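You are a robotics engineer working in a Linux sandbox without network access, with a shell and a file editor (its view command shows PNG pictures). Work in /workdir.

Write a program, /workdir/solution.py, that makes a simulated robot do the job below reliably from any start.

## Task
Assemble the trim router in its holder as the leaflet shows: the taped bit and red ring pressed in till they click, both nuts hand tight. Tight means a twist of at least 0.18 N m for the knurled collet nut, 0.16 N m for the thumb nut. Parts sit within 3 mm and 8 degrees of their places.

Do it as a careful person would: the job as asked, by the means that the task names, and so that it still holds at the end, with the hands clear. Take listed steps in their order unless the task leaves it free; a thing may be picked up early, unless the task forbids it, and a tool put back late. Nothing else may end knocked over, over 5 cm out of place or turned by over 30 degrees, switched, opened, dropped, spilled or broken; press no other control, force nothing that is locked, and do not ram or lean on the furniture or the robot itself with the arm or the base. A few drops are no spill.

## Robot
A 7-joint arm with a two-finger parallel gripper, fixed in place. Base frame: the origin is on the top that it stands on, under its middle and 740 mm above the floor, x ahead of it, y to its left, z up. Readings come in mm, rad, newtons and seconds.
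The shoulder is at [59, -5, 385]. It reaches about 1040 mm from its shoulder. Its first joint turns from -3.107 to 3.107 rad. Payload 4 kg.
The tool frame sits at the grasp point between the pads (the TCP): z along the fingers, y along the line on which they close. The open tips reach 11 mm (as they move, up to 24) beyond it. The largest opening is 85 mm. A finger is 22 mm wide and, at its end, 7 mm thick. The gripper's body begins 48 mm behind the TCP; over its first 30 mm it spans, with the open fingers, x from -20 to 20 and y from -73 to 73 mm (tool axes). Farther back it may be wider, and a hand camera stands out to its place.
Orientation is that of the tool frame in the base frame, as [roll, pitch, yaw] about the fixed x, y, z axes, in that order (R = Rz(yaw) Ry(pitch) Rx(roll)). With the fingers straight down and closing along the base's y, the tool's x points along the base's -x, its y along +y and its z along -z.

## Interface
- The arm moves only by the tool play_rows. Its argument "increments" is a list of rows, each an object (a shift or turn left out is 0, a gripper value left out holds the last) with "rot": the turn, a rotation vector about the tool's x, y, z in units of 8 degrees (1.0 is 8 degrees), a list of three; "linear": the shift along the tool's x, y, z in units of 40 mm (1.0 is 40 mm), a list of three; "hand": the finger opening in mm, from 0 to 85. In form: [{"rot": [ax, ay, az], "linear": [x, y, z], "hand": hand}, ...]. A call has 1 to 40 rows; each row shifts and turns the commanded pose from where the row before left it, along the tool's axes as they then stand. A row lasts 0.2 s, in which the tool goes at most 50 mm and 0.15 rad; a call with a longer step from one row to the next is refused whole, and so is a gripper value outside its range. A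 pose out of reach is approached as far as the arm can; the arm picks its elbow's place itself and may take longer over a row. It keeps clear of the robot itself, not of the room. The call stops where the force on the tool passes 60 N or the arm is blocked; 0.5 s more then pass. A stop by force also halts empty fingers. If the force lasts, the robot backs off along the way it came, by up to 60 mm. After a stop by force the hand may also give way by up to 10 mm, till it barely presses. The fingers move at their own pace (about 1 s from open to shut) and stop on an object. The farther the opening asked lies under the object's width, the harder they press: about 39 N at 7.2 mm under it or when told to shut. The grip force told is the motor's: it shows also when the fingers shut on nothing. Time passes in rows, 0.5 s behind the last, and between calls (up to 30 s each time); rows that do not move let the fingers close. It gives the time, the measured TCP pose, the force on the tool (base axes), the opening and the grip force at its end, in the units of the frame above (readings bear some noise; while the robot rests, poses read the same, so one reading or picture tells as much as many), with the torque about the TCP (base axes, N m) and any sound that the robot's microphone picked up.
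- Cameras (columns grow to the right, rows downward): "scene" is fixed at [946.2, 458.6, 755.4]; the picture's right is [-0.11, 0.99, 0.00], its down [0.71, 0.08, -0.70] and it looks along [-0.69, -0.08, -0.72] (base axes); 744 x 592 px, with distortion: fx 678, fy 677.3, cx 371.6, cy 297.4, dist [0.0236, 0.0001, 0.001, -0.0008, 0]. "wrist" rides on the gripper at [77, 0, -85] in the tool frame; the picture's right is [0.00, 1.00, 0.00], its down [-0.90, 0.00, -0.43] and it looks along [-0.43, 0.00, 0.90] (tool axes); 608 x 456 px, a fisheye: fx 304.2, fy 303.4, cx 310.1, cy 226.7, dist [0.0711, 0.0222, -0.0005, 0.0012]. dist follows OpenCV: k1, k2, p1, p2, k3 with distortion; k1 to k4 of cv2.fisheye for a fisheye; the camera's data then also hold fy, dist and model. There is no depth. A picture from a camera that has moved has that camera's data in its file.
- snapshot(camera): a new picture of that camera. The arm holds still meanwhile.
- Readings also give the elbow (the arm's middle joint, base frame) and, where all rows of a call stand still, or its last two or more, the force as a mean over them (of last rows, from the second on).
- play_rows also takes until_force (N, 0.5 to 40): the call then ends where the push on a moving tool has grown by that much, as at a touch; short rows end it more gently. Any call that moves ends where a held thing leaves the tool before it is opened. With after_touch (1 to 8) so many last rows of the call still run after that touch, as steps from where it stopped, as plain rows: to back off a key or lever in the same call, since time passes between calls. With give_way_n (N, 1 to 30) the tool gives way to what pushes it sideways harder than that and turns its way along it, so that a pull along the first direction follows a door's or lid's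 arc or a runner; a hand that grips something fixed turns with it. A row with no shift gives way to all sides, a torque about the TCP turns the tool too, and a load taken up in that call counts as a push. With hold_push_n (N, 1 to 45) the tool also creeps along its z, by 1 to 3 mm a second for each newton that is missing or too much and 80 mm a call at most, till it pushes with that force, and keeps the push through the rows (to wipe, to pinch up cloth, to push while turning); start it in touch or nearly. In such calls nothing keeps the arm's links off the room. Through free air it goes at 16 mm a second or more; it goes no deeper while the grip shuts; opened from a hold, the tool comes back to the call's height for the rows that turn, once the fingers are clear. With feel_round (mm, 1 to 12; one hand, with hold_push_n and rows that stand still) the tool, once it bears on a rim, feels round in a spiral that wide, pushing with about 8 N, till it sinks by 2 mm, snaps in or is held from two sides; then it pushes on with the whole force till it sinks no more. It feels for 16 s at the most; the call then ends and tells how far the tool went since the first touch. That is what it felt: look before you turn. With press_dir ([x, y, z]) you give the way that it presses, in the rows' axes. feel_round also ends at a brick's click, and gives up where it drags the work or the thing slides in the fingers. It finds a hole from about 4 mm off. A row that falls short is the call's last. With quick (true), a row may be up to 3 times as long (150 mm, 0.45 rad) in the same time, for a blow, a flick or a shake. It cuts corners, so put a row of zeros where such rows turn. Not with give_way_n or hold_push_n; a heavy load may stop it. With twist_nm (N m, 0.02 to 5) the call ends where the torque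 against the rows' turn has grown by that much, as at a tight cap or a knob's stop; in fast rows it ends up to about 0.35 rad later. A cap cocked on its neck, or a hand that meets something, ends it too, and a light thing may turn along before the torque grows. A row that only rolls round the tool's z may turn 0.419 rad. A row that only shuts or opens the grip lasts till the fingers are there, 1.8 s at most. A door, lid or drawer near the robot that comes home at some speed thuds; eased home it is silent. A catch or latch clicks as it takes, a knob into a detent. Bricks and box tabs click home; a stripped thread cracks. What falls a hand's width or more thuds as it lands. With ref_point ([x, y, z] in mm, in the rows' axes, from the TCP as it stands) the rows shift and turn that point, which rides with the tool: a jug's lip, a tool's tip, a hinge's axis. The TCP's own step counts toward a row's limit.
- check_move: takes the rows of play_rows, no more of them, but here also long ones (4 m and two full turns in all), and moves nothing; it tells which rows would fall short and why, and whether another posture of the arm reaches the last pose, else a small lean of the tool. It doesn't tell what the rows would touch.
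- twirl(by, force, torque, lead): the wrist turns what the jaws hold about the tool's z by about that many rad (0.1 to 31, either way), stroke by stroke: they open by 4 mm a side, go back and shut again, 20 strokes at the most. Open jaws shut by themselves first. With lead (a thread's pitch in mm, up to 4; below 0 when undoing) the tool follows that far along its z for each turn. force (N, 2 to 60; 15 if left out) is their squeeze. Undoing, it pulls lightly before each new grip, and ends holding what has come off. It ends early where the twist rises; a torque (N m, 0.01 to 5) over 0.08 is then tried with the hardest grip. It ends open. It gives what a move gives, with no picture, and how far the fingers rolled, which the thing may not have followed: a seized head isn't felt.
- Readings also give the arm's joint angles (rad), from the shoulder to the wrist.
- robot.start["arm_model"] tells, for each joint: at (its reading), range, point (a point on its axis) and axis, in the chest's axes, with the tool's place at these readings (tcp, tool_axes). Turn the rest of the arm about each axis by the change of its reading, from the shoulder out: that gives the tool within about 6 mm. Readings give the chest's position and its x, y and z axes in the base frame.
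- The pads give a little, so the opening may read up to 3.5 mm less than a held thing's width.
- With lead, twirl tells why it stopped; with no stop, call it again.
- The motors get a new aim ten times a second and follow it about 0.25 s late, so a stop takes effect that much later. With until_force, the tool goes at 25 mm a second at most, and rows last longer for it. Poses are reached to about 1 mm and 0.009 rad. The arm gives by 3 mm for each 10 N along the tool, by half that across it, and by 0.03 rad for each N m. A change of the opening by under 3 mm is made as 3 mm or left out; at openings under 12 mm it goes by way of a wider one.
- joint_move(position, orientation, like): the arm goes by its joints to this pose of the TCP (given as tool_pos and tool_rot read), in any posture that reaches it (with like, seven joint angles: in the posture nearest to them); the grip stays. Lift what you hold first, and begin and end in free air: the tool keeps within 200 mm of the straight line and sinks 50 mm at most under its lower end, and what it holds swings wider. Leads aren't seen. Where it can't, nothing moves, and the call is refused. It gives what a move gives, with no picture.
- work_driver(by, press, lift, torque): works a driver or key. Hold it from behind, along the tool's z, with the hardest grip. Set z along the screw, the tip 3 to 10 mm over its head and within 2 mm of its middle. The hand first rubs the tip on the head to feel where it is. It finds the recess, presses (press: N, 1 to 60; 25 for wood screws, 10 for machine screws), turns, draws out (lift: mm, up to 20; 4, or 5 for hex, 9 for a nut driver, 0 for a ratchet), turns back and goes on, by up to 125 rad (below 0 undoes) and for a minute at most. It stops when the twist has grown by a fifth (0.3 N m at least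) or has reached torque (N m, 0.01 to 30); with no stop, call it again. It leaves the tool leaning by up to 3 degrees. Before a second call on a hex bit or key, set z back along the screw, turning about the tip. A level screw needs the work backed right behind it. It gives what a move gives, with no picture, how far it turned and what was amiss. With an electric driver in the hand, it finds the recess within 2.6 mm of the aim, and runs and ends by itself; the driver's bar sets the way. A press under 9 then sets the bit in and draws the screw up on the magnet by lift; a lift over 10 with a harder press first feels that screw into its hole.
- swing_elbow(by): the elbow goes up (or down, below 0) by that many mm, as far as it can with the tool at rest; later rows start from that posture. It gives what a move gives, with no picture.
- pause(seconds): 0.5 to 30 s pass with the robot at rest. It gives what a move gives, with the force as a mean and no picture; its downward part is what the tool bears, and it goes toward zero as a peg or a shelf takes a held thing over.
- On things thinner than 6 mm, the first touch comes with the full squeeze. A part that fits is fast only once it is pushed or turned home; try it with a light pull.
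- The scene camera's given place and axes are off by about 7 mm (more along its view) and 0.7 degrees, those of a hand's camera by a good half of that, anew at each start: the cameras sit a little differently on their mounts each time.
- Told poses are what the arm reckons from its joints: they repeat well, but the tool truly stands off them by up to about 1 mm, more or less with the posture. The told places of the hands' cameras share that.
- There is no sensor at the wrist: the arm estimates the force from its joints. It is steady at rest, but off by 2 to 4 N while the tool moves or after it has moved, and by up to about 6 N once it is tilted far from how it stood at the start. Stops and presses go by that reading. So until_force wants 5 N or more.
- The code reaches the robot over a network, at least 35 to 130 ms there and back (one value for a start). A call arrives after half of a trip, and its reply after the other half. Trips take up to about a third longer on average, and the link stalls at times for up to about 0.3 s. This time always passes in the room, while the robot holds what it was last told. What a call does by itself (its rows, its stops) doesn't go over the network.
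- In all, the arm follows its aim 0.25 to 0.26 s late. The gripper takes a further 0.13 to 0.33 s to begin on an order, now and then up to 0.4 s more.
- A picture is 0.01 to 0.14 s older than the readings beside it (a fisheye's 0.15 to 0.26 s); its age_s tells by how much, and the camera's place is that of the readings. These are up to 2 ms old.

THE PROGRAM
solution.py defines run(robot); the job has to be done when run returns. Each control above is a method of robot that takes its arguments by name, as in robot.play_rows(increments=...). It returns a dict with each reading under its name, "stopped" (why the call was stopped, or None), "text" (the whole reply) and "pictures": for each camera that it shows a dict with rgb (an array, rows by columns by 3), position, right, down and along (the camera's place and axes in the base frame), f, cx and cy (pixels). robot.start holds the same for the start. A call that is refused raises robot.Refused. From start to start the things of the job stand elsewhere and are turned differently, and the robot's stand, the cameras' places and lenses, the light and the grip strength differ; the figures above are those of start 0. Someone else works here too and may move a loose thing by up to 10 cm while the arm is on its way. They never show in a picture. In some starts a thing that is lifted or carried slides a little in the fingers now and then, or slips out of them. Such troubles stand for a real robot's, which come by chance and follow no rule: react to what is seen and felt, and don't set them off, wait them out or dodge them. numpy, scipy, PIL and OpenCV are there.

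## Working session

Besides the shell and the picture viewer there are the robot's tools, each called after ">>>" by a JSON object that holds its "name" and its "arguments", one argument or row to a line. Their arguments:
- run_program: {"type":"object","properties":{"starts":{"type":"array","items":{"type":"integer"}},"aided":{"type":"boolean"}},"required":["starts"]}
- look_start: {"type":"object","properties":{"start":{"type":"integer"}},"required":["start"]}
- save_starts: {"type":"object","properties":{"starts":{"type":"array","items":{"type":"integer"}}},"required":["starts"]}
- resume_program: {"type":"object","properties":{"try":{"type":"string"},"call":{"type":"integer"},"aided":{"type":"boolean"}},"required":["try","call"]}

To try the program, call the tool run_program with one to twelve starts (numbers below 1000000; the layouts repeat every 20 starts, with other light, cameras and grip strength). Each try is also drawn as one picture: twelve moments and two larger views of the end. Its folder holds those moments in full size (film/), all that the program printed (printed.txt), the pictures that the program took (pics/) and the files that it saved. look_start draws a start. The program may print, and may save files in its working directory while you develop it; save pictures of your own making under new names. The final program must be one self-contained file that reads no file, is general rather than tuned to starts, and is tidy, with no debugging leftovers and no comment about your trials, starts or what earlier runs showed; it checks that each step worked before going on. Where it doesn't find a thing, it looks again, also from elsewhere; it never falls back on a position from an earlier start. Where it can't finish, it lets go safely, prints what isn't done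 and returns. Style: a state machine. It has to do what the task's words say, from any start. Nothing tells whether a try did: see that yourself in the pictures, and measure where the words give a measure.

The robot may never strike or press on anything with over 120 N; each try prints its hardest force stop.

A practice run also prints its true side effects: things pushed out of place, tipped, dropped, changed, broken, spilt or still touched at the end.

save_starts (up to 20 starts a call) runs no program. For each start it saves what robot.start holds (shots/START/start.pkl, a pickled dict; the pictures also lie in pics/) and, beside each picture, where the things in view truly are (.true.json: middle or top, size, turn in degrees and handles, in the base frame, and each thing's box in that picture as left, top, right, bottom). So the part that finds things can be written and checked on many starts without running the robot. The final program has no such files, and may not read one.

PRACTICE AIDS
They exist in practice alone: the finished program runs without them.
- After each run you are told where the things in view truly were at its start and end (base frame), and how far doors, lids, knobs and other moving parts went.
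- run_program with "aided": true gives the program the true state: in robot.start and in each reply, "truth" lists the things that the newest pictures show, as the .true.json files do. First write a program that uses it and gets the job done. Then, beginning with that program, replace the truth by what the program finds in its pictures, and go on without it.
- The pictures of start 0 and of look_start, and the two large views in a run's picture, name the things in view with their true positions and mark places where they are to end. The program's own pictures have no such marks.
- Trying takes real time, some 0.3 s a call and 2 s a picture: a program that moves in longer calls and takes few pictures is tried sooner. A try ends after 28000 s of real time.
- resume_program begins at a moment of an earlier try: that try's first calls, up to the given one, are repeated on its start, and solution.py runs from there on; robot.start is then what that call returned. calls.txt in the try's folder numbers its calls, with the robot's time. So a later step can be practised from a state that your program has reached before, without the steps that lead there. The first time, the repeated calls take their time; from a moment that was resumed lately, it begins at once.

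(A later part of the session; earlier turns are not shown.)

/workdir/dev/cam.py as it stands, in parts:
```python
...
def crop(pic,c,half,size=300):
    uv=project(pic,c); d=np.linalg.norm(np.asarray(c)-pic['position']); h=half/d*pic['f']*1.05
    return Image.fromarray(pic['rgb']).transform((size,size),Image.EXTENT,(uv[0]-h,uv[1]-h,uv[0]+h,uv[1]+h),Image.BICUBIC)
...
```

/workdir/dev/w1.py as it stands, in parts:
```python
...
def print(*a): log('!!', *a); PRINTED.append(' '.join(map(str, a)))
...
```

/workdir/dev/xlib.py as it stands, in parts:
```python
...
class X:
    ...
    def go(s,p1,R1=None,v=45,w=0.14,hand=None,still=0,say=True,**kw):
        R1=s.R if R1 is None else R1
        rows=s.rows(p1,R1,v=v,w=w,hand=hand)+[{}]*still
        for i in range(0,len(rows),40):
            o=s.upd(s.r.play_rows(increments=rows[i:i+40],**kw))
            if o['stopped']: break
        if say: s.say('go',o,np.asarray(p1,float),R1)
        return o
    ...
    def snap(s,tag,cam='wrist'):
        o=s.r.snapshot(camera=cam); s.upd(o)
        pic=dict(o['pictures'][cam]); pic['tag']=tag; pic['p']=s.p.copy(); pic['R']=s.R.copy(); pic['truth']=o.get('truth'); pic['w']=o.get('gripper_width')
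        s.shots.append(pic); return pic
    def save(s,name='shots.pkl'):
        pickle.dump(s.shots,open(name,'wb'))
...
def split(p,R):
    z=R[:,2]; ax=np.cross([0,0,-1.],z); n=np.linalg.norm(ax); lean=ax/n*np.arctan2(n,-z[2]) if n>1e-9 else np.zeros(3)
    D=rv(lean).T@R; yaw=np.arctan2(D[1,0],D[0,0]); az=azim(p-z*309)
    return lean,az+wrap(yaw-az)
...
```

>>> {"name": "run_program", "arguments": {
  "starts": [107,108,109,110]
}}

```text
start 107: the program ran to its end; ended at 991 s after 389 calls; force stops 0; side effects: none; picture: runs/042_start107/film.png
truly, at the start (base frame, mm): brass collet middle [289.0, -598.0, 12.0], turned 7.0 degrees; depth collar middle [277.0, -448.0, 7.0], turned 140.0 degrees; trimmer base middle [240.0, -242.0, 59.0], turned -138.0 degrees; sole plate middle [495.0, -555.0, 19.0], turned -36.0 degrees; edge fence middle [632.0, -425.0, 7.0], turned 100.0 degrees; knurled collet nut middle [486.0, -423.0, 9.0], turned -91.0 degrees; taped groove bit middle [168.0, -424.0, 6.0], turned -70.0 degrees; insert ring middle [568.0, -608.0, 19.0], turned -36.0 degrees; thumb nut middle [458.0, -672.0, 8.0], turned 94.0 degrees; shank block middle [145.0, -322.0, 9.0], turned -45.0 degrees; trimmer motor middle [357.0, -378.0, 84.0], turned -45.0 degrees
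truly, at the end (base frame, mm): depth collar middle [357.0, -379.0, 88.0], turned -48.0 degrees; trimmer base middle [367.0, -390.0, 154.0], turned -48.0 degrees; sole plate middle [368.0, -390.0, 184.0], turned -48.0 degrees; edge fence middle [393.0, -418.0, 194.0], turned 131.0 degrees; knurled collet nut middle [357.0, -378.0, 161.0], turned -112.0 degrees; taped groove bit middle [357.0, -378.0, 167.0], turned 177.0 degrees; insert ring middle [357.0, -379.0, 184.0], turned -26.0 degrees; thumb nut middle [393.0, -419.0, 209.0], turned 95.0 degrees; trimmer motor middle [357.0, -378.0, 84.0], turned -47.0 degrees; ribbed rest middle [520.0, -573.0, 8.0], turned -36.0 degrees; shank block middle [145.0, -322.0, 9.0], turned -45.0 degrees; leaflet middle [325.0, -13.0, 133.0], turned -43.0 degrees
collet nut: tight at 0.34 N m
bit: clicked
ring: clicked
thumb nut: tight at 0.32 N m
The router is assembled.

start 108: the program ran to its end; ended at 952 s after 371 calls; force stops 0; side effects: none; picture: runs/042_start108/film.png
truly, at the start (base frame, mm): brass collet middle [146.0, -233.0, 12.0], turned -139.0 degrees; depth collar middle [-104.0, -355.0, 7.0], turned 100.0 degrees; trimmer base middle [203.0, -516.0, 59.0], turned 42.0 degrees; sole plate middle [-24.0, -585.0, 19.0], turned -91.0 degrees; edge fence middle [89.0, -661.0, 7.0], turned -141.0 degrees; knurled collet nut middle [26.0, -264.0, 9.0], turned 70.0 degrees; taped groove bit middle [50.0, -480.0, 6.0], turned -84.0 degrees; insert ring middle [-26.0, -675.0, 19.0], turned -91.0 degrees; thumb nut middle [108.0, -548.0, 8.0], turned 123.0 degrees; trimmer motor middle [85.0, -370.0, 84.0], turned -90.0 degrees; leaflet middle [294.0, -184.0, 133.0], turned -93.0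 degrees; ribbed rest middle [-24.0, -615.0, 8.0], turned -91.0 degrees; shank block middle [-25.0, -180.0, 9.0], turned -90.0 degrees
truly, at the end (base frame, mm): depth collar middle [85.0, -370.0, 88.0], turned -93.0 degrees; trimmer base middle [85.0, -385.0, 154.0], turned -91.0 degrees; sole plate middle [85.0, -386.0, 184.0], turned -91.0 degrees; edge fence middle [84.0, -424.0, 194.0], turned -92.0 degrees; knurled collet nut middle [85.0, -370.0, 161.0], turned 65.0 degrees; taped groove bit middle [85.0, -370.0, 167.0], turned -124.0 degrees; insert ring middle [85.0, -371.0, 184.0], turned -77.0 degrees; thumb nut middle [84.0, -424.0, 209.0], turned 87.0 degrees; trimmer motor middle [85.0, -370.0, 84.0], turned -91.0 degrees; leaflet middle [294.0, -184.0, 133.0], turned -93.0 degrees; shank block middle [-25.0, -180.0, 9.0], turned -90.0 degrees; ribbed rest middle [-24.0, -615.0, 8.0], turned -91.0 degrees
collet nut: tight at 0.34 N m
bit: clicked
ring: clicked
thumb nut: tight at 0.32 N m
The router is assembled.

start 109: the program ran to its end; ended at 1189 s after 467 calls; force stops 0; side effects: none; picture: runs/042_start109/film.png
truly, at the start (base frame, mm): brass collet middle [199.0, 189.0, 12.0], turned 113.0 degrees; depth collar middle [448.0, 331.0, 7.0], turned -40.0 degrees; trimmer base middle [238.0, 546.0, 59.0], turned -11.0 degrees; sole plate middle [428.0, 430.0, 19.0], turned 48.0 degrees; edge fence middle [424.0, 703.0, 7.0], turned -93.0 degrees; knurled collet nut middle [113.0, 346.0, 9.0], turned -133.0 degrees; taped groove bit middle [192.0, 337.0, 6.0], turned -72.0 degrees; insert ring middle [488.0, 497.0, 19.0], turned 48.0 degrees; thumb nut middle [526.0, 374.0, 8.0], turned -1.0 degrees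; trimmer motor middle [272.0, 392.0, 84.0], turned 45.0 degrees; leaflet middle [-98.0, 367.0, 133.0], turned 45.0 degrees
truly, at the end (base frame, mm): depth collar middle [272.0, 392.0, 88.0], turned 42.0 degrees; trimmer base middle [284.0, 403.0, 154.0], turned 41.0 degrees; sole plate middle [285.0, 403.0, 184.0], turned 41.0 degrees; edge fence middle [313.0, 428.0, 193.0], turned 41.0 degrees; knurled collet nut middle [272.0, 392.0, 161.0], turned -171.0 degrees; taped groove bit middle [272.0, 392.0, 167.0], turned -2.0 degrees; insert ring middle [273.0, 393.0, 185.0], turned 70.0 degrees; thumb nut middle [314.0, 429.0, 208.0], turned -13.0 degrees; trimmer motor middle [272.0, 392.0, 84.0], turned 43.0 degrees; ribbed rest middle [448.0, 453.0, 8.0], turned 48.0 degrees; shank block middle [172.0, 199.0, 9.0], turned 61.0 degrees; leaflet middle [-98.0, 367.0, 133.0], turned 45.0 degrees
collet, set_down: the part slipped out of the fingers
collet, find: things round it were moved
collet nut: tight at 0.34 N m
bit: clicked
sole plate, pick: the move ended early (stopped in row 3: the held thing left the tool; the commanded pose is now the measured one)
ring: clicked
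thumb nut: tight at 0.32 N m
The router is assembled.

start 110: the program ran to its end; ended at 1016 s after 392 calls; force stops 0; side effects: none; picture: runs/042_start110/film.png
truly, at the start (base frame, mm): brass collet middle [242.0, -261.0, 12.0], turned 177.0 degrees; depth collar middle [242.0, -225.0, 7.0], turned 167.0 degrees; trimmer base middle [608.0, -201.0, 59.0], turned -147.0 degrees; sole plate middle [449.0, -404.0, 19.0], turned -54.0 degrees; edge fence middle [470.0, -577.0, 7.0], turned -178.0 degrees; knurled collet nut middle [531.0, -336.0, 9.0], turned -49.0 degrees; taped groove bit middle [105.0, -321.0, 6.0], turned -161.0 degrees; insert ring middle [502.0, -477.0, 19.0], turned -54.0 degrees; thumb nut middle [198.0, -337.0, 8.0], turned 164.0 degrees; trimmer motor middle [357.0, -308.0, 84.0], turned -45.0 degrees; shank block middle [145.0, -251.0, 9.0], turned -45.0 degrees; ribbed rest middle [467.0, -428.0, 8.0], turned -54.0 degrees
truly, at the end (base frame, mm): depth collar middle [357.0, -307.0, 88.0], turned -49.0 degrees; trimmer base middle [368.0, -319.0, 154.0], turned -48.0 degrees; sole plate middle [368.0, -320.0, 184.0], turned -47.0 degrees; edge fence middle [393.0, -347.0, 194.0], turned 133.0 degrees; knurled collet nut middle [357.0, -308.0, 161.0], turned -71.0 degrees; taped groove bit middle [357.0, -308.0, 168.0], turned -121.0 degrees; insert ring middle [358.0, -309.0, 184.0], turned -61.0 degrees; thumb nut middle [394.0, -348.0, 209.0], turned 153.0 degrees; trimmer motor middle [357.0, -308.0, 84.0], turned -47.0 degrees; ribbed rest middle [467.0, -428.0, 8.0], turned -54.0 degrees; leaflet middle [344.0, 0.0, 133.0], turned -44.0 degrees; shank block middle [145.0, -251.0, 9.0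], turned -45.0 degrees
collet nut, pick: it has moved
collet nut: tight at 0.34 N m
bit: clicked
ring: clicked
thumb nut: tight at 0.32 N m
The router is assembled.
```

```bash
cd /workdir/runs/042_start109; sed -n 18,90p calls.txt | tr '\n' ';' | sed 's/play_rows/p/g; s/snapshot/S/g'; echo; ls pics | grep png | head -30 | tr '\n' ' '; python - <<'E'
from PIL import Image, ImageDraw
import glob,numpy as np
fs=sorted(glob.glob('pics/*wrist.png'))[10:19]
S=Image.new('RGB',(608*3,456*3))
for i,f in enumerate(fs):
    im=Image.open(f).convert('RGB'); im=Image.fromarray((255*(np.array(im)/255.)**.75).astype(np.uint8)); ImageDraw.Draw(im).text((4,4),f,fill=(255,255,0)); S.paste(im,((i%3)*608,(i//3)*456))
S.resize((1520,1140)).save('/workdir/pics/s109.png')
E
```

```text
18 33.0 s p;19 33.1 s S;20 36.9 s p;21 36.9 s S;22 41.0 s p;23 41.1 s S;24 61.6 s p;25 61.7 s S;26 71.2 s p;27 71.3 s S;28 73.1 s p;29 74.1 s p;30 75.9 s p;31 76.8 s p;32 78.2 s p;33 79.4 s p;34 83.4 s p;35 84.7 s p;36 86.1 s p;37 87.3 s p;38 91.1 s p;39 92.8 s p;40 92.8 s S;41 97.0 s p;42 97.1 s S;43 101.2 s p;44 101.4 s S;45 109.3 s p;46 109.3 s S;47 113.9 s p;48 113.9 s S;49 117.6 s p;50 117.7 s S;51 121.4 s p;52 121.5 s S;53 127.5 s p;54 127.6 s S;55 131.7 s p;56 131.8 s S;57 135.8 s p;58 135.9 s S;59 142.9 s p;60 143.1 s S;61 147.1 s p;62 147.3 s S;63 151.4 s p;64 151.4 s S;65 154.6 s p;66 160.5 s p;67 160.6 s S;68 165.5 s p;69 165.6 s S;70 169.3 s p;71 169.4 s S;72 173.6 s p;73 173.7 s S;74 178.8 s p;75 178.8 s S;76 180.7 s p;77 181.7 s p;78 183.1 s p;79 184.1 s p;80 185.7 s p;81 186.9 s p;82 187.0 s S;83 191.1 s p;84 191.2 s S;85 192.2 s p;86 192.3 s S;87 193.3 s p;88 195.9 s p;89 197.1 s p;90 198.1 s p;
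000_scene.png 000_wrist.png 002_wrist.png 005_wrist.png 007_wrist.png 010_wrist.png 012_wrist.png 015_wrist.png 020_wrist.png 024_wrist.png 026_wrist.png 029_wrist.png 032_wrist.png 035_wrist.png 051_wrist.png 054_wrist.png 056_wrist.png 059_wrist.png 061_wrist.png 064_wrist.png 066_wrist.png 069_wrist.png 071_wrist.png 074_wrist.png 076_wrist.png 079_wrist.png 082_wrist.png 086_wrist.png 088_wrist.png 091_wrist.png 
```

View /workdir/pics/s109.png

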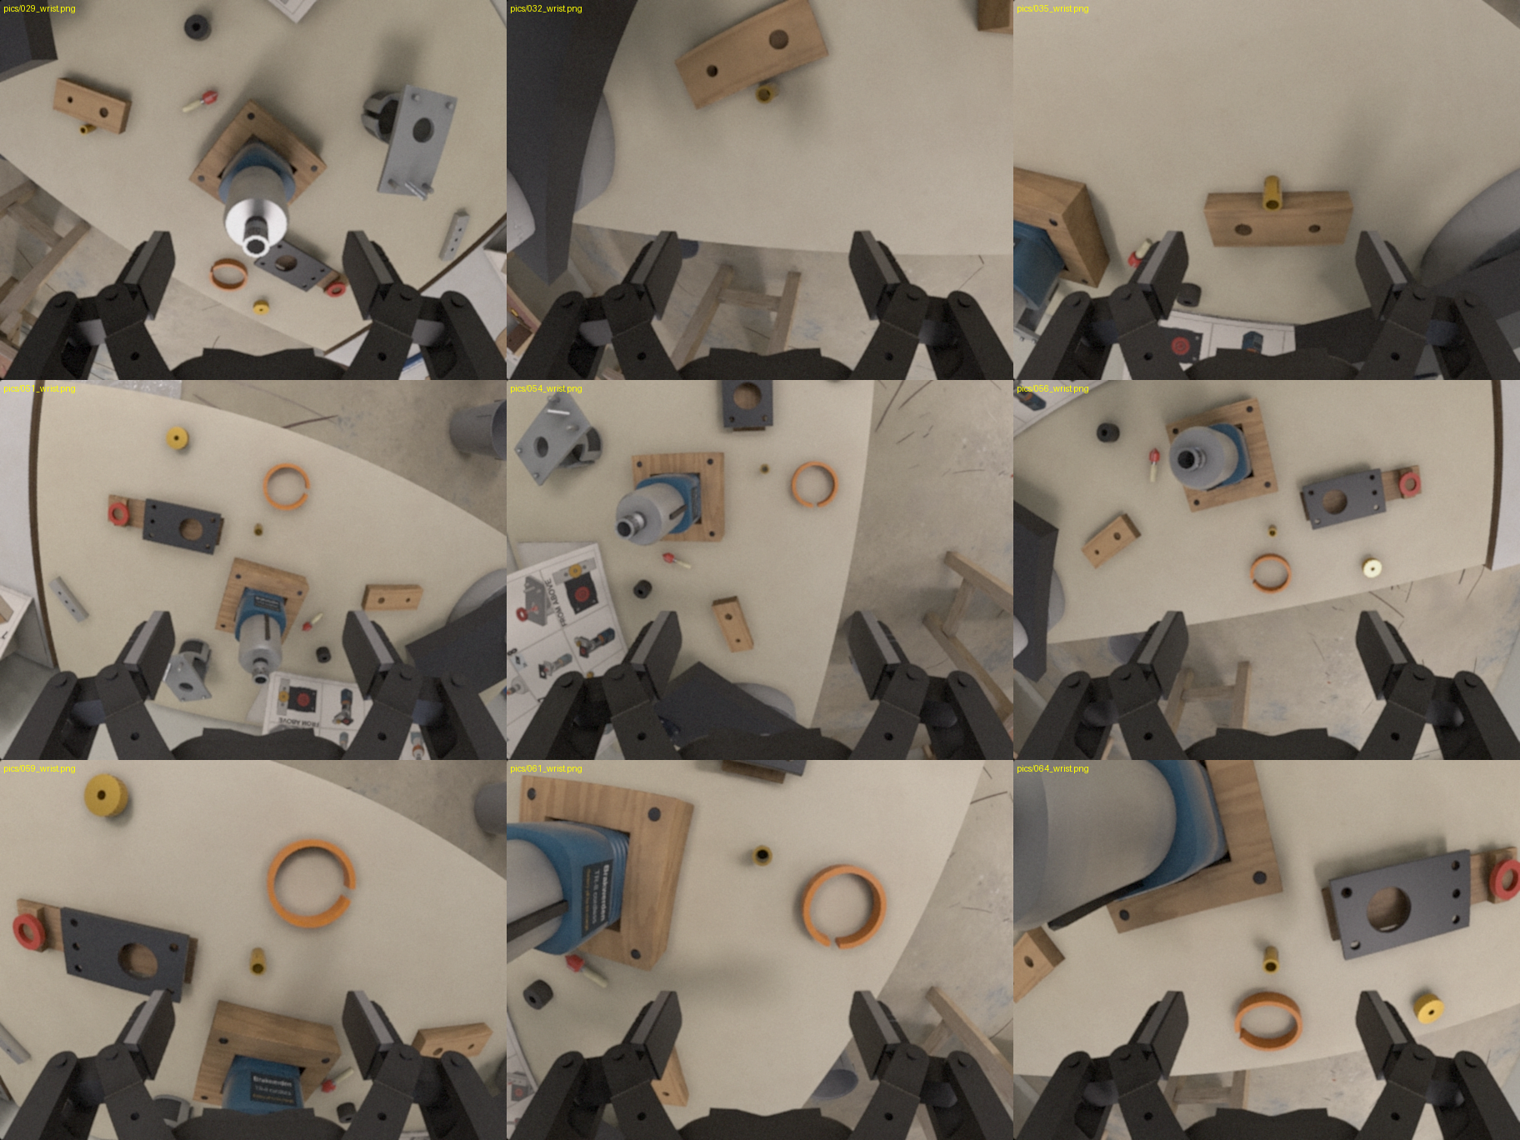

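>>> {"name": "run_program", "arguments": {
  "starts": [111,112,113,114]
}}

```text
start 111: the program ran to its end; ended at 1228 s after 501 calls; force stops 0; side effects: none; picture: runs/043_start111/film.png
truly, at the start (base frame, mm): brass collet middle [360.0, -196.0, 12.0], turned 147.0 degrees; depth collar middle [447.0, -49.0, 7.0], turned -3.0 degrees; trimmer base middle [748.0, 16.0, 59.0], turned 150.0 degrees; sole plate middle [763.0, -158.0, 19.0], turned -23.0 degrees; edge fence middle [878.0, 34.0, 7.0], turned -28.0 degrees; knurled collet nut middle [620.0, 83.0, 9.0], turned -103.0 degrees; taped groove bit middle [676.0, -158.0, 6.0], turned -34.0 degrees; insert ring middle [846.0, -193.0, 19.0], turned -23.0 degrees; thumb nut middle [615.0, -176.0, 8.0], turned 78.0 degrees; shank block middle [380.0, -125.0, 9.0], turned 0.0 degrees; trimmer motor middle [570.0, -15.0, 84.0], turned 0.0 degrees
truly, at the end (base frame, mm): depth collar middle [570.0, -15.0, 88.0], turned -2.0 degrees; trimmer base middle [586.0, -15.0, 154.0], turned -2.0 degrees; sole plate middle [587.0, -15.0, 184.0], turned -2.0 degrees; edge fence middle [624.0, -16.0, 194.0], turned 179.0 degrees; knurled collet nut middle [570.0, -15.0, 161.0], turned -130.0 degrees; taped groove bit middle [570.0, -15.0, 167.0], turned -108.0 degrees; insert ring middle [571.0, -15.0, 184.0], turned -46.0 degrees; thumb nut middle [624.0, -16.0, 208.0], turned 61.0 degrees; trimmer motor middle [570.0, -15.0, 84.0], turned -2.0 degrees; leaflet middle [350.0, 218.0, 133.0], turned 4.0 degrees; ribbed rest middle [791.0, -169.0, 8.0], turned -23.0 degrees; shank block middle [380.0, -125.0, 9.0], turned 0.0 degrees
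collet nut, pick: the move ended early (stopped in row 3: the held thing left the tool; the commanded pose is now the measured one)
collet nut, pick: it has moved
collet nut: tight at 0.34 N m
bit: clicked
ring: clicked
fence, set_down: the move ended early (stopped in row 10: the held thing left the tool; the commanded pose is now the measured one)
thumb nut: tight at 0.32 N m
The router is assembled.

start 112: the program ran to its end; ended at 1116 s after 458 calls; force stops 0; side effects: none; picture: runs/043_start112/film.png
truly, at the start (base frame, mm): brass collet middle [634.0, 203.0, 12.0], turned -135.0 degrees; depth collar middle [500.0, 157.0, 7.0], turned 35.0 degrees; trimmer base middle [708.0, 169.0, 59.0], turned -108.0 degrees; sole plate middle [733.0, -20.0, 19.0], turned 19.0 degrees; edge fence middle [711.0, 266.0, 7.0], turned 95.0 degrees; knurled collet nut middle [785.0, 120.0, 9.0], turned -170.0 degrees; taped groove bit middle [370.0, 188.0, 6.0], turned -120.0 degrees; insert ring middle [819.0, 8.0, 19.0], turned 19.0 degrees; thumb nut middle [578.0, 264.0, 8.0], turned -106.0 degrees; leaflet middle [288.0, 363.0, 133.0], turned -2.0 degrees; trimmer motor middle [620.0, 135.0, 84.0], turned 0.0 degrees; shank block middle [430.0, 25.0, 9.0], turned 0.0 degrees
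truly, at the end (base frame, mm): depth collar middle [620.0, 135.0, 88.0], turned -3.0 degrees; trimmer base middle [635.0, 135.0, 154.0], turned -1.0 degrees; sole plate middle [636.0, 135.0, 184.0], turned -1.0 degrees; edge fence middle [674.0, 135.0, 194.0], turned 179.0 degrees; knurled collet nut middle [620.0, 135.0, 161.0], turned -129.0 degrees; taped groove bit middle [620.0, 135.0, 167.0], turned 164.0 degrees; insert ring middle [621.0, 135.0, 184.0], turned 35.0 degrees; thumb nut middle [674.0, 134.0, 209.0], turned -147.0 degrees; trimmer motor middle [620.0, 135.0, 84.0], turned -2.0 degrees; ribbed rest middle [762.0, -11.0, 8.0], turned 19.0 degrees; shank block middle [430.0, 25.0, 9.0], turned 0.0 degrees
collet nut: tight at 0.34 N m
bit: clicked
collar, carry: the move ended early (stopped in row 10: the held thing left the tool; the commanded pose is now the measured one)
ring: clicked
thumb nut: tight at 0.32 N m
The router is assembled.

start 113: the program ran to its end; ended at 1560 s after 639 calls; force stops 0; side effects: none; picture: runs/043_start113/film.png
truly, at the start (base frame, mm): brass collet middle [346.0, -512.0, 12.0], turned -10.0 degrees; depth collar middle [300.0, -264.0, 7.0], turned 3.0 degrees; trimmer base middle [557.0, -488.0, 59.0], turned 123.0 degrees; sole plate middle [375.0, -652.0, 19.0], turned -45.0 degrees; edge fence middle [545.0, -619.0, 7.0], turned -151.0 degrees; knurled collet nut middle [219.0, -533.0, 9.0], turned -47.0 degrees; taped groove bit middle [293.0, -496.0, 6.0], turned -164.0 degrees; insert ring middle [439.0, -715.0, 19.0], turned -45.0 degrees; thumb nut middle [287.0, -387.0, 8.0], turned 11.0 degrees; trimmer motor middle [392.0, -414.0, 84.0], turned -45.0 degrees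; shank block middle [180.0, -357.0, 9.0], turned -45.0 degrees
truly, at the end (base frame, mm): depth collar middle [392.0, -414.0, 88.0], turned -47.0 degrees; trimmer base middle [403.0, -425.0, 154.0], turned -47.0 degrees; sole plate middle [404.0, -425.0, 184.0], turned -47.0 degrees; edge fence middle [429.0, -453.0, 193.0], turned 133.0 degrees; knurled collet nut middle [392.0, -414.0, 161.0], turned -44.0 degrees; taped groove bit middle [392.0, -414.0, 167.0], turned -151.0 degrees; insert ring middle [393.0, -414.0, 185.0], turned 141.0 degrees; thumb nut middle [430.0, -453.0, 208.0], turned 11.0 degrees; trimmer motor middle [392.0, -414.0, 84.0], turned -47.0 degrees; ribbed rest middle [396.0, -673.0, 8.0], turned -45.0 degrees; shank block middle [180.0, -357.0, 9.0], turned -45.0 degrees; leaflet middle [344.0, -56.0, 133.0], turned -46.0 degrees
collet nut: tight at 0.34 N m
bit: clicked
collar, seat: it does not go in
collar, carry: it has shifted in the fingers
base, pick: the move ended early (stopped in row 3: the held thing left the tool; the commanded pose is now the measured one)
sole plate, carry: the move ended early (stopped in row 8: the held thing left the tool; the commanded pose is now the measured one)
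sole plate, carry: the move ended early (stopped in row 8: the held thing left the tool; the commanded pose is now the measured one)
ring: clicked
fence, set_down: the move ended early (stopped in row 11: the held thing left the tool; the commanded pose is now the measured one)
thumb nut: tight at 0.32 N m
The router is assembled.

start 114: the program ran to its end; ended at 1100 s after 435 calls; force stops 0; side effects: none; picture: runs/043_start114/film.png
truly, at the start (base frame, mm): brass collet middle [568.0, 425.0, 12.0], turned -81.0 degrees; depth collar middle [196.0, 299.0, 7.0], turned 58.0 degrees; trimmer base middle [195.0, 643.0, 59.0], turned 17.0 degrees; sole plate middle [499.0, 502.0, 19.0], turned 23.0 degrees; edge fence middle [534.0, 718.0, 7.0], turned 135.0 degrees; knurled collet nut middle [436.0, 276.0, 9.0], turned -119.0 degrees; taped groove bit middle [413.0, 352.0, 6.0], turned -41.0 degrees; insert ring middle [581.0, 538.0, 19.0], turned 23.0 degrees; thumb nut middle [333.0, 580.0, 8.0], turned -169.0 degrees; leaflet middle [-29.0, 350.0, 133.0], turned 31.0 degrees; trimmer motor middle [343.0, 463.0, 84.0], turned 45.0 degrees; shank block middle [286.0, 251.0, 9.0], turned 45.0 degrees
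truly, at the end (base frame, mm): depth collar middle [343.0, 463.0, 88.0], turned 41.0 degrees; trimmer base middle [354.0, 474.0, 154.0], turned 42.0 degrees; sole plate middle [354.0, 474.0, 184.0], turned 43.0 degrees; edge fence middle [383.0, 500.0, 194.0], turned -139.0 degrees; knurled collet nut middle [343.0, 463.0, 161.0], turned -105.0 degrees; taped groove bit middle [343.0, 463.0, 168.0], turned -47.0 degrees; insert ring middle [344.0, 464.0, 184.0], turned 59.0 degrees; thumb nut middle [383.0, 500.0, 209.0], turned 58.0 degrees; trimmer motor middle [343.0, 463.0, 84.0], turned 44.0 degrees; ribbed rest middle [526.0, 514.0, 8.0], turned 23.0 degrees; shank block middle [286.0, 251.0, 9.0], turned 45.0 degrees
collet nut, pick: it has moved
collet nut: tight at 0.34 N m
bit: clicked
ring: clicked
thumb nut: tight at 0.32 N m
The router is assembled.
```

```bash
cd /workdir/runs; python - <<'E'
from PIL import Image, ImageDraw
import glob,numpy as np,json
S=Image.new('RGB',(380*4,330*3))
for i,d in enumerate(sorted(glob.glob('04[123]_start*'))):
    f=sorted(glob.glob(d+'/pics/*wrist.png'))[-1]
    im=Image.open(f).convert('RGB'); im=Image.fromarray((255*(np.array(im)/255.)**.7).astype(np.uint8)).crop((190,20,430,228)).resize((380,330),Image.BICUBIC); ImageDraw.Draw(im).text((4,4),d,fill=(255,0,0)); S.paste(im,((i%4)*380,(i//4)*330))
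S.save('/workdir/pics/ends.png')
for f in sorted(glob.glob('043_start113/pics/*wrist.json'))[38:85]:
    j=json.load(open(f)); print(f.split('/')[-1][:3],np.round(j['position']).astype(int).tolist(),end='; ')
E
```

```text
165 [365, -422, 340]; 184 [317, -473, 320]; 186 [377, -435, 325]; 200 [316, -473, 331]; 202 [376, -435, 336]; 204 [290, -269, 180]; 207 [304, -340, 135]; 214 [304, -340, 147]; 217 [338, -467, 323]; 219 [338, -467, 257]; 263 [200, -518, 187]; 265 [272, -475, 187]; 267 [353, -473, 187]; 269 [279, -471, 181]; 272 [314, -529, 136]; 279 [313, -529, 147]; 282 [338, -467, 324]; 291 [200, -518, 186]; 293 [272, -474, 187]; 295 [354, -473, 186]; 297 [286, -479, 181]; 299 [320, -537, 135]; 306 [320, -537, 146]; 310 [337, -467, 323]; 312 [337, -467, 257]; 319 [382, -510, 319]; 321 [395, -440, 325]; 323 [568, -504, 267]; 325 [604, -558, 239]; 337 [490, -556, 335]; 339 [569, -499, 334]; 341 [626, -419, 334]; 344 [446, -570, 252]; 346 [503, -507, 252]; 348 [574, -462, 251]; 351 [485, -510, 214]; 356 [414, -530, 123]; 380 [198, -565, 282]; 382 [271, -525, 283]; 384 [353, -504, 282]; 387 [278, -506, 268]; 389 [283, -582, 239]; 396 [282, -581, 216]; 399 [451, -474, 391]; 401 [451, -474, 327]; 408 [368, -514, 342]; 410 [399, -450, 348]; 
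```

View /workdir/pics/ends.png

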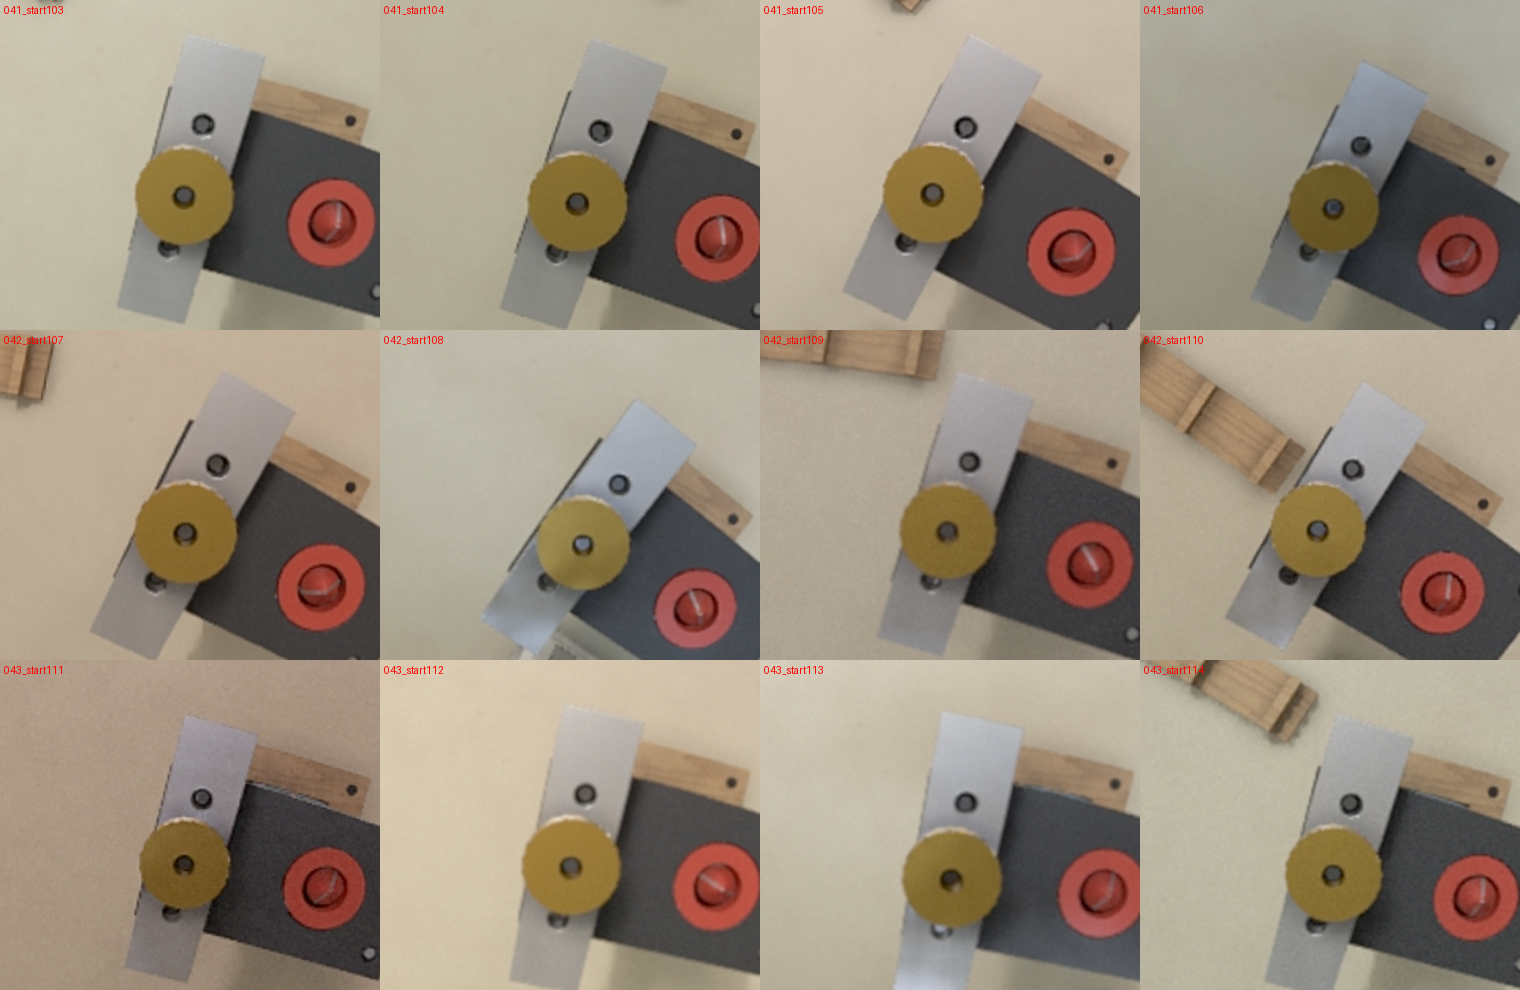

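```bash
cd /workdir/runs/043_start113; python - <<'E'
from PIL import Image, ImageDraw
import numpy as np
S=Image.new('RGB',(480*3,360*2))
for i,n in enumerate((214,217,219,279,282,312)):
    im=Image.open(f'pics/{n}_wrist.png').convert('RGB'); im=Image.fromarray((255*(np.array(im)/255.)**.7).astype(np.uint8)).crop((150,200,470,440)).resize((480,360),Image.BICUBIC); ImageDraw.Draw(im).text((4,4),str(n),fill=(255,0,0)); S.paste(im,((i%3)*480,(i//3)*360))
S.save('/workdir/pics/c113.png')
E
cd /workdir; md5sum solution.py runs/04[123]_*/solution.py | cut -c1-32 | sort | uniq -c
```

```text
     13 8d6d10c7d81ae081b347cb1788537278
```

View /workdir/pics/c113.png

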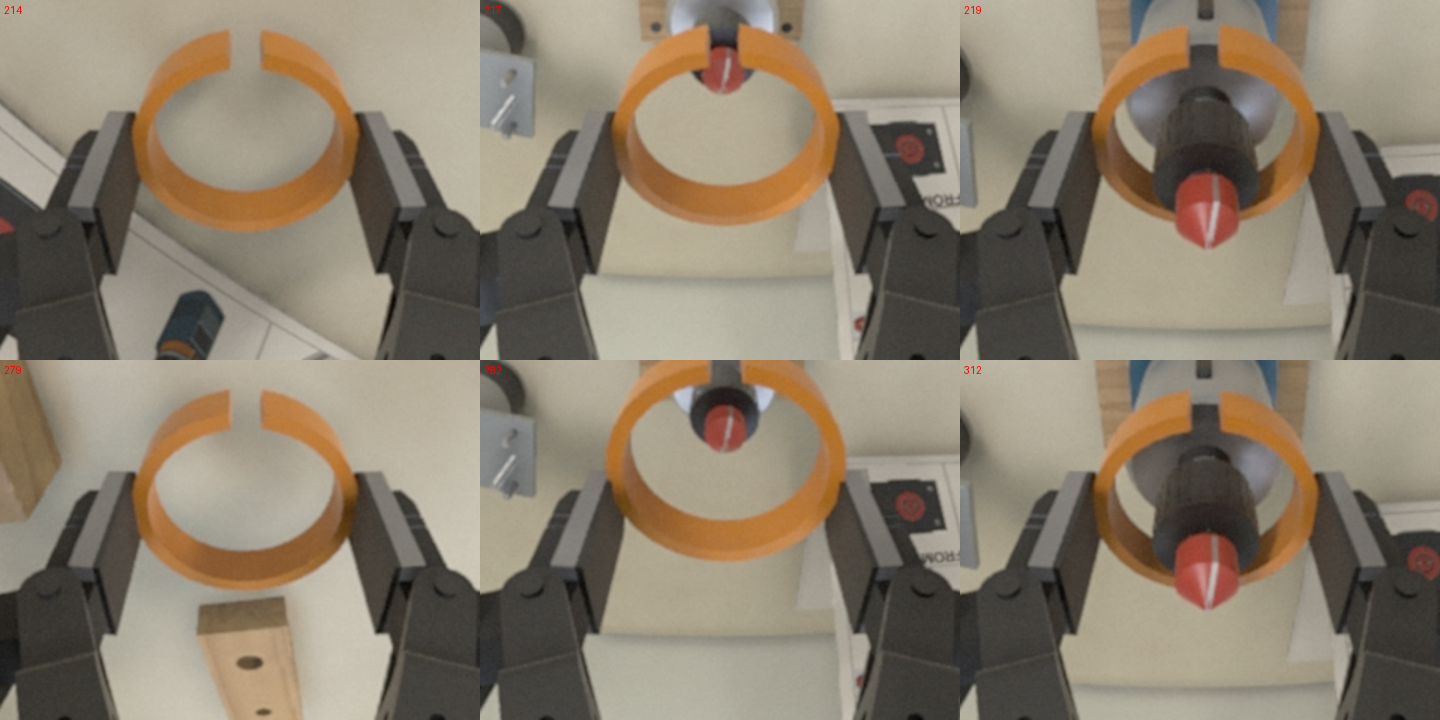

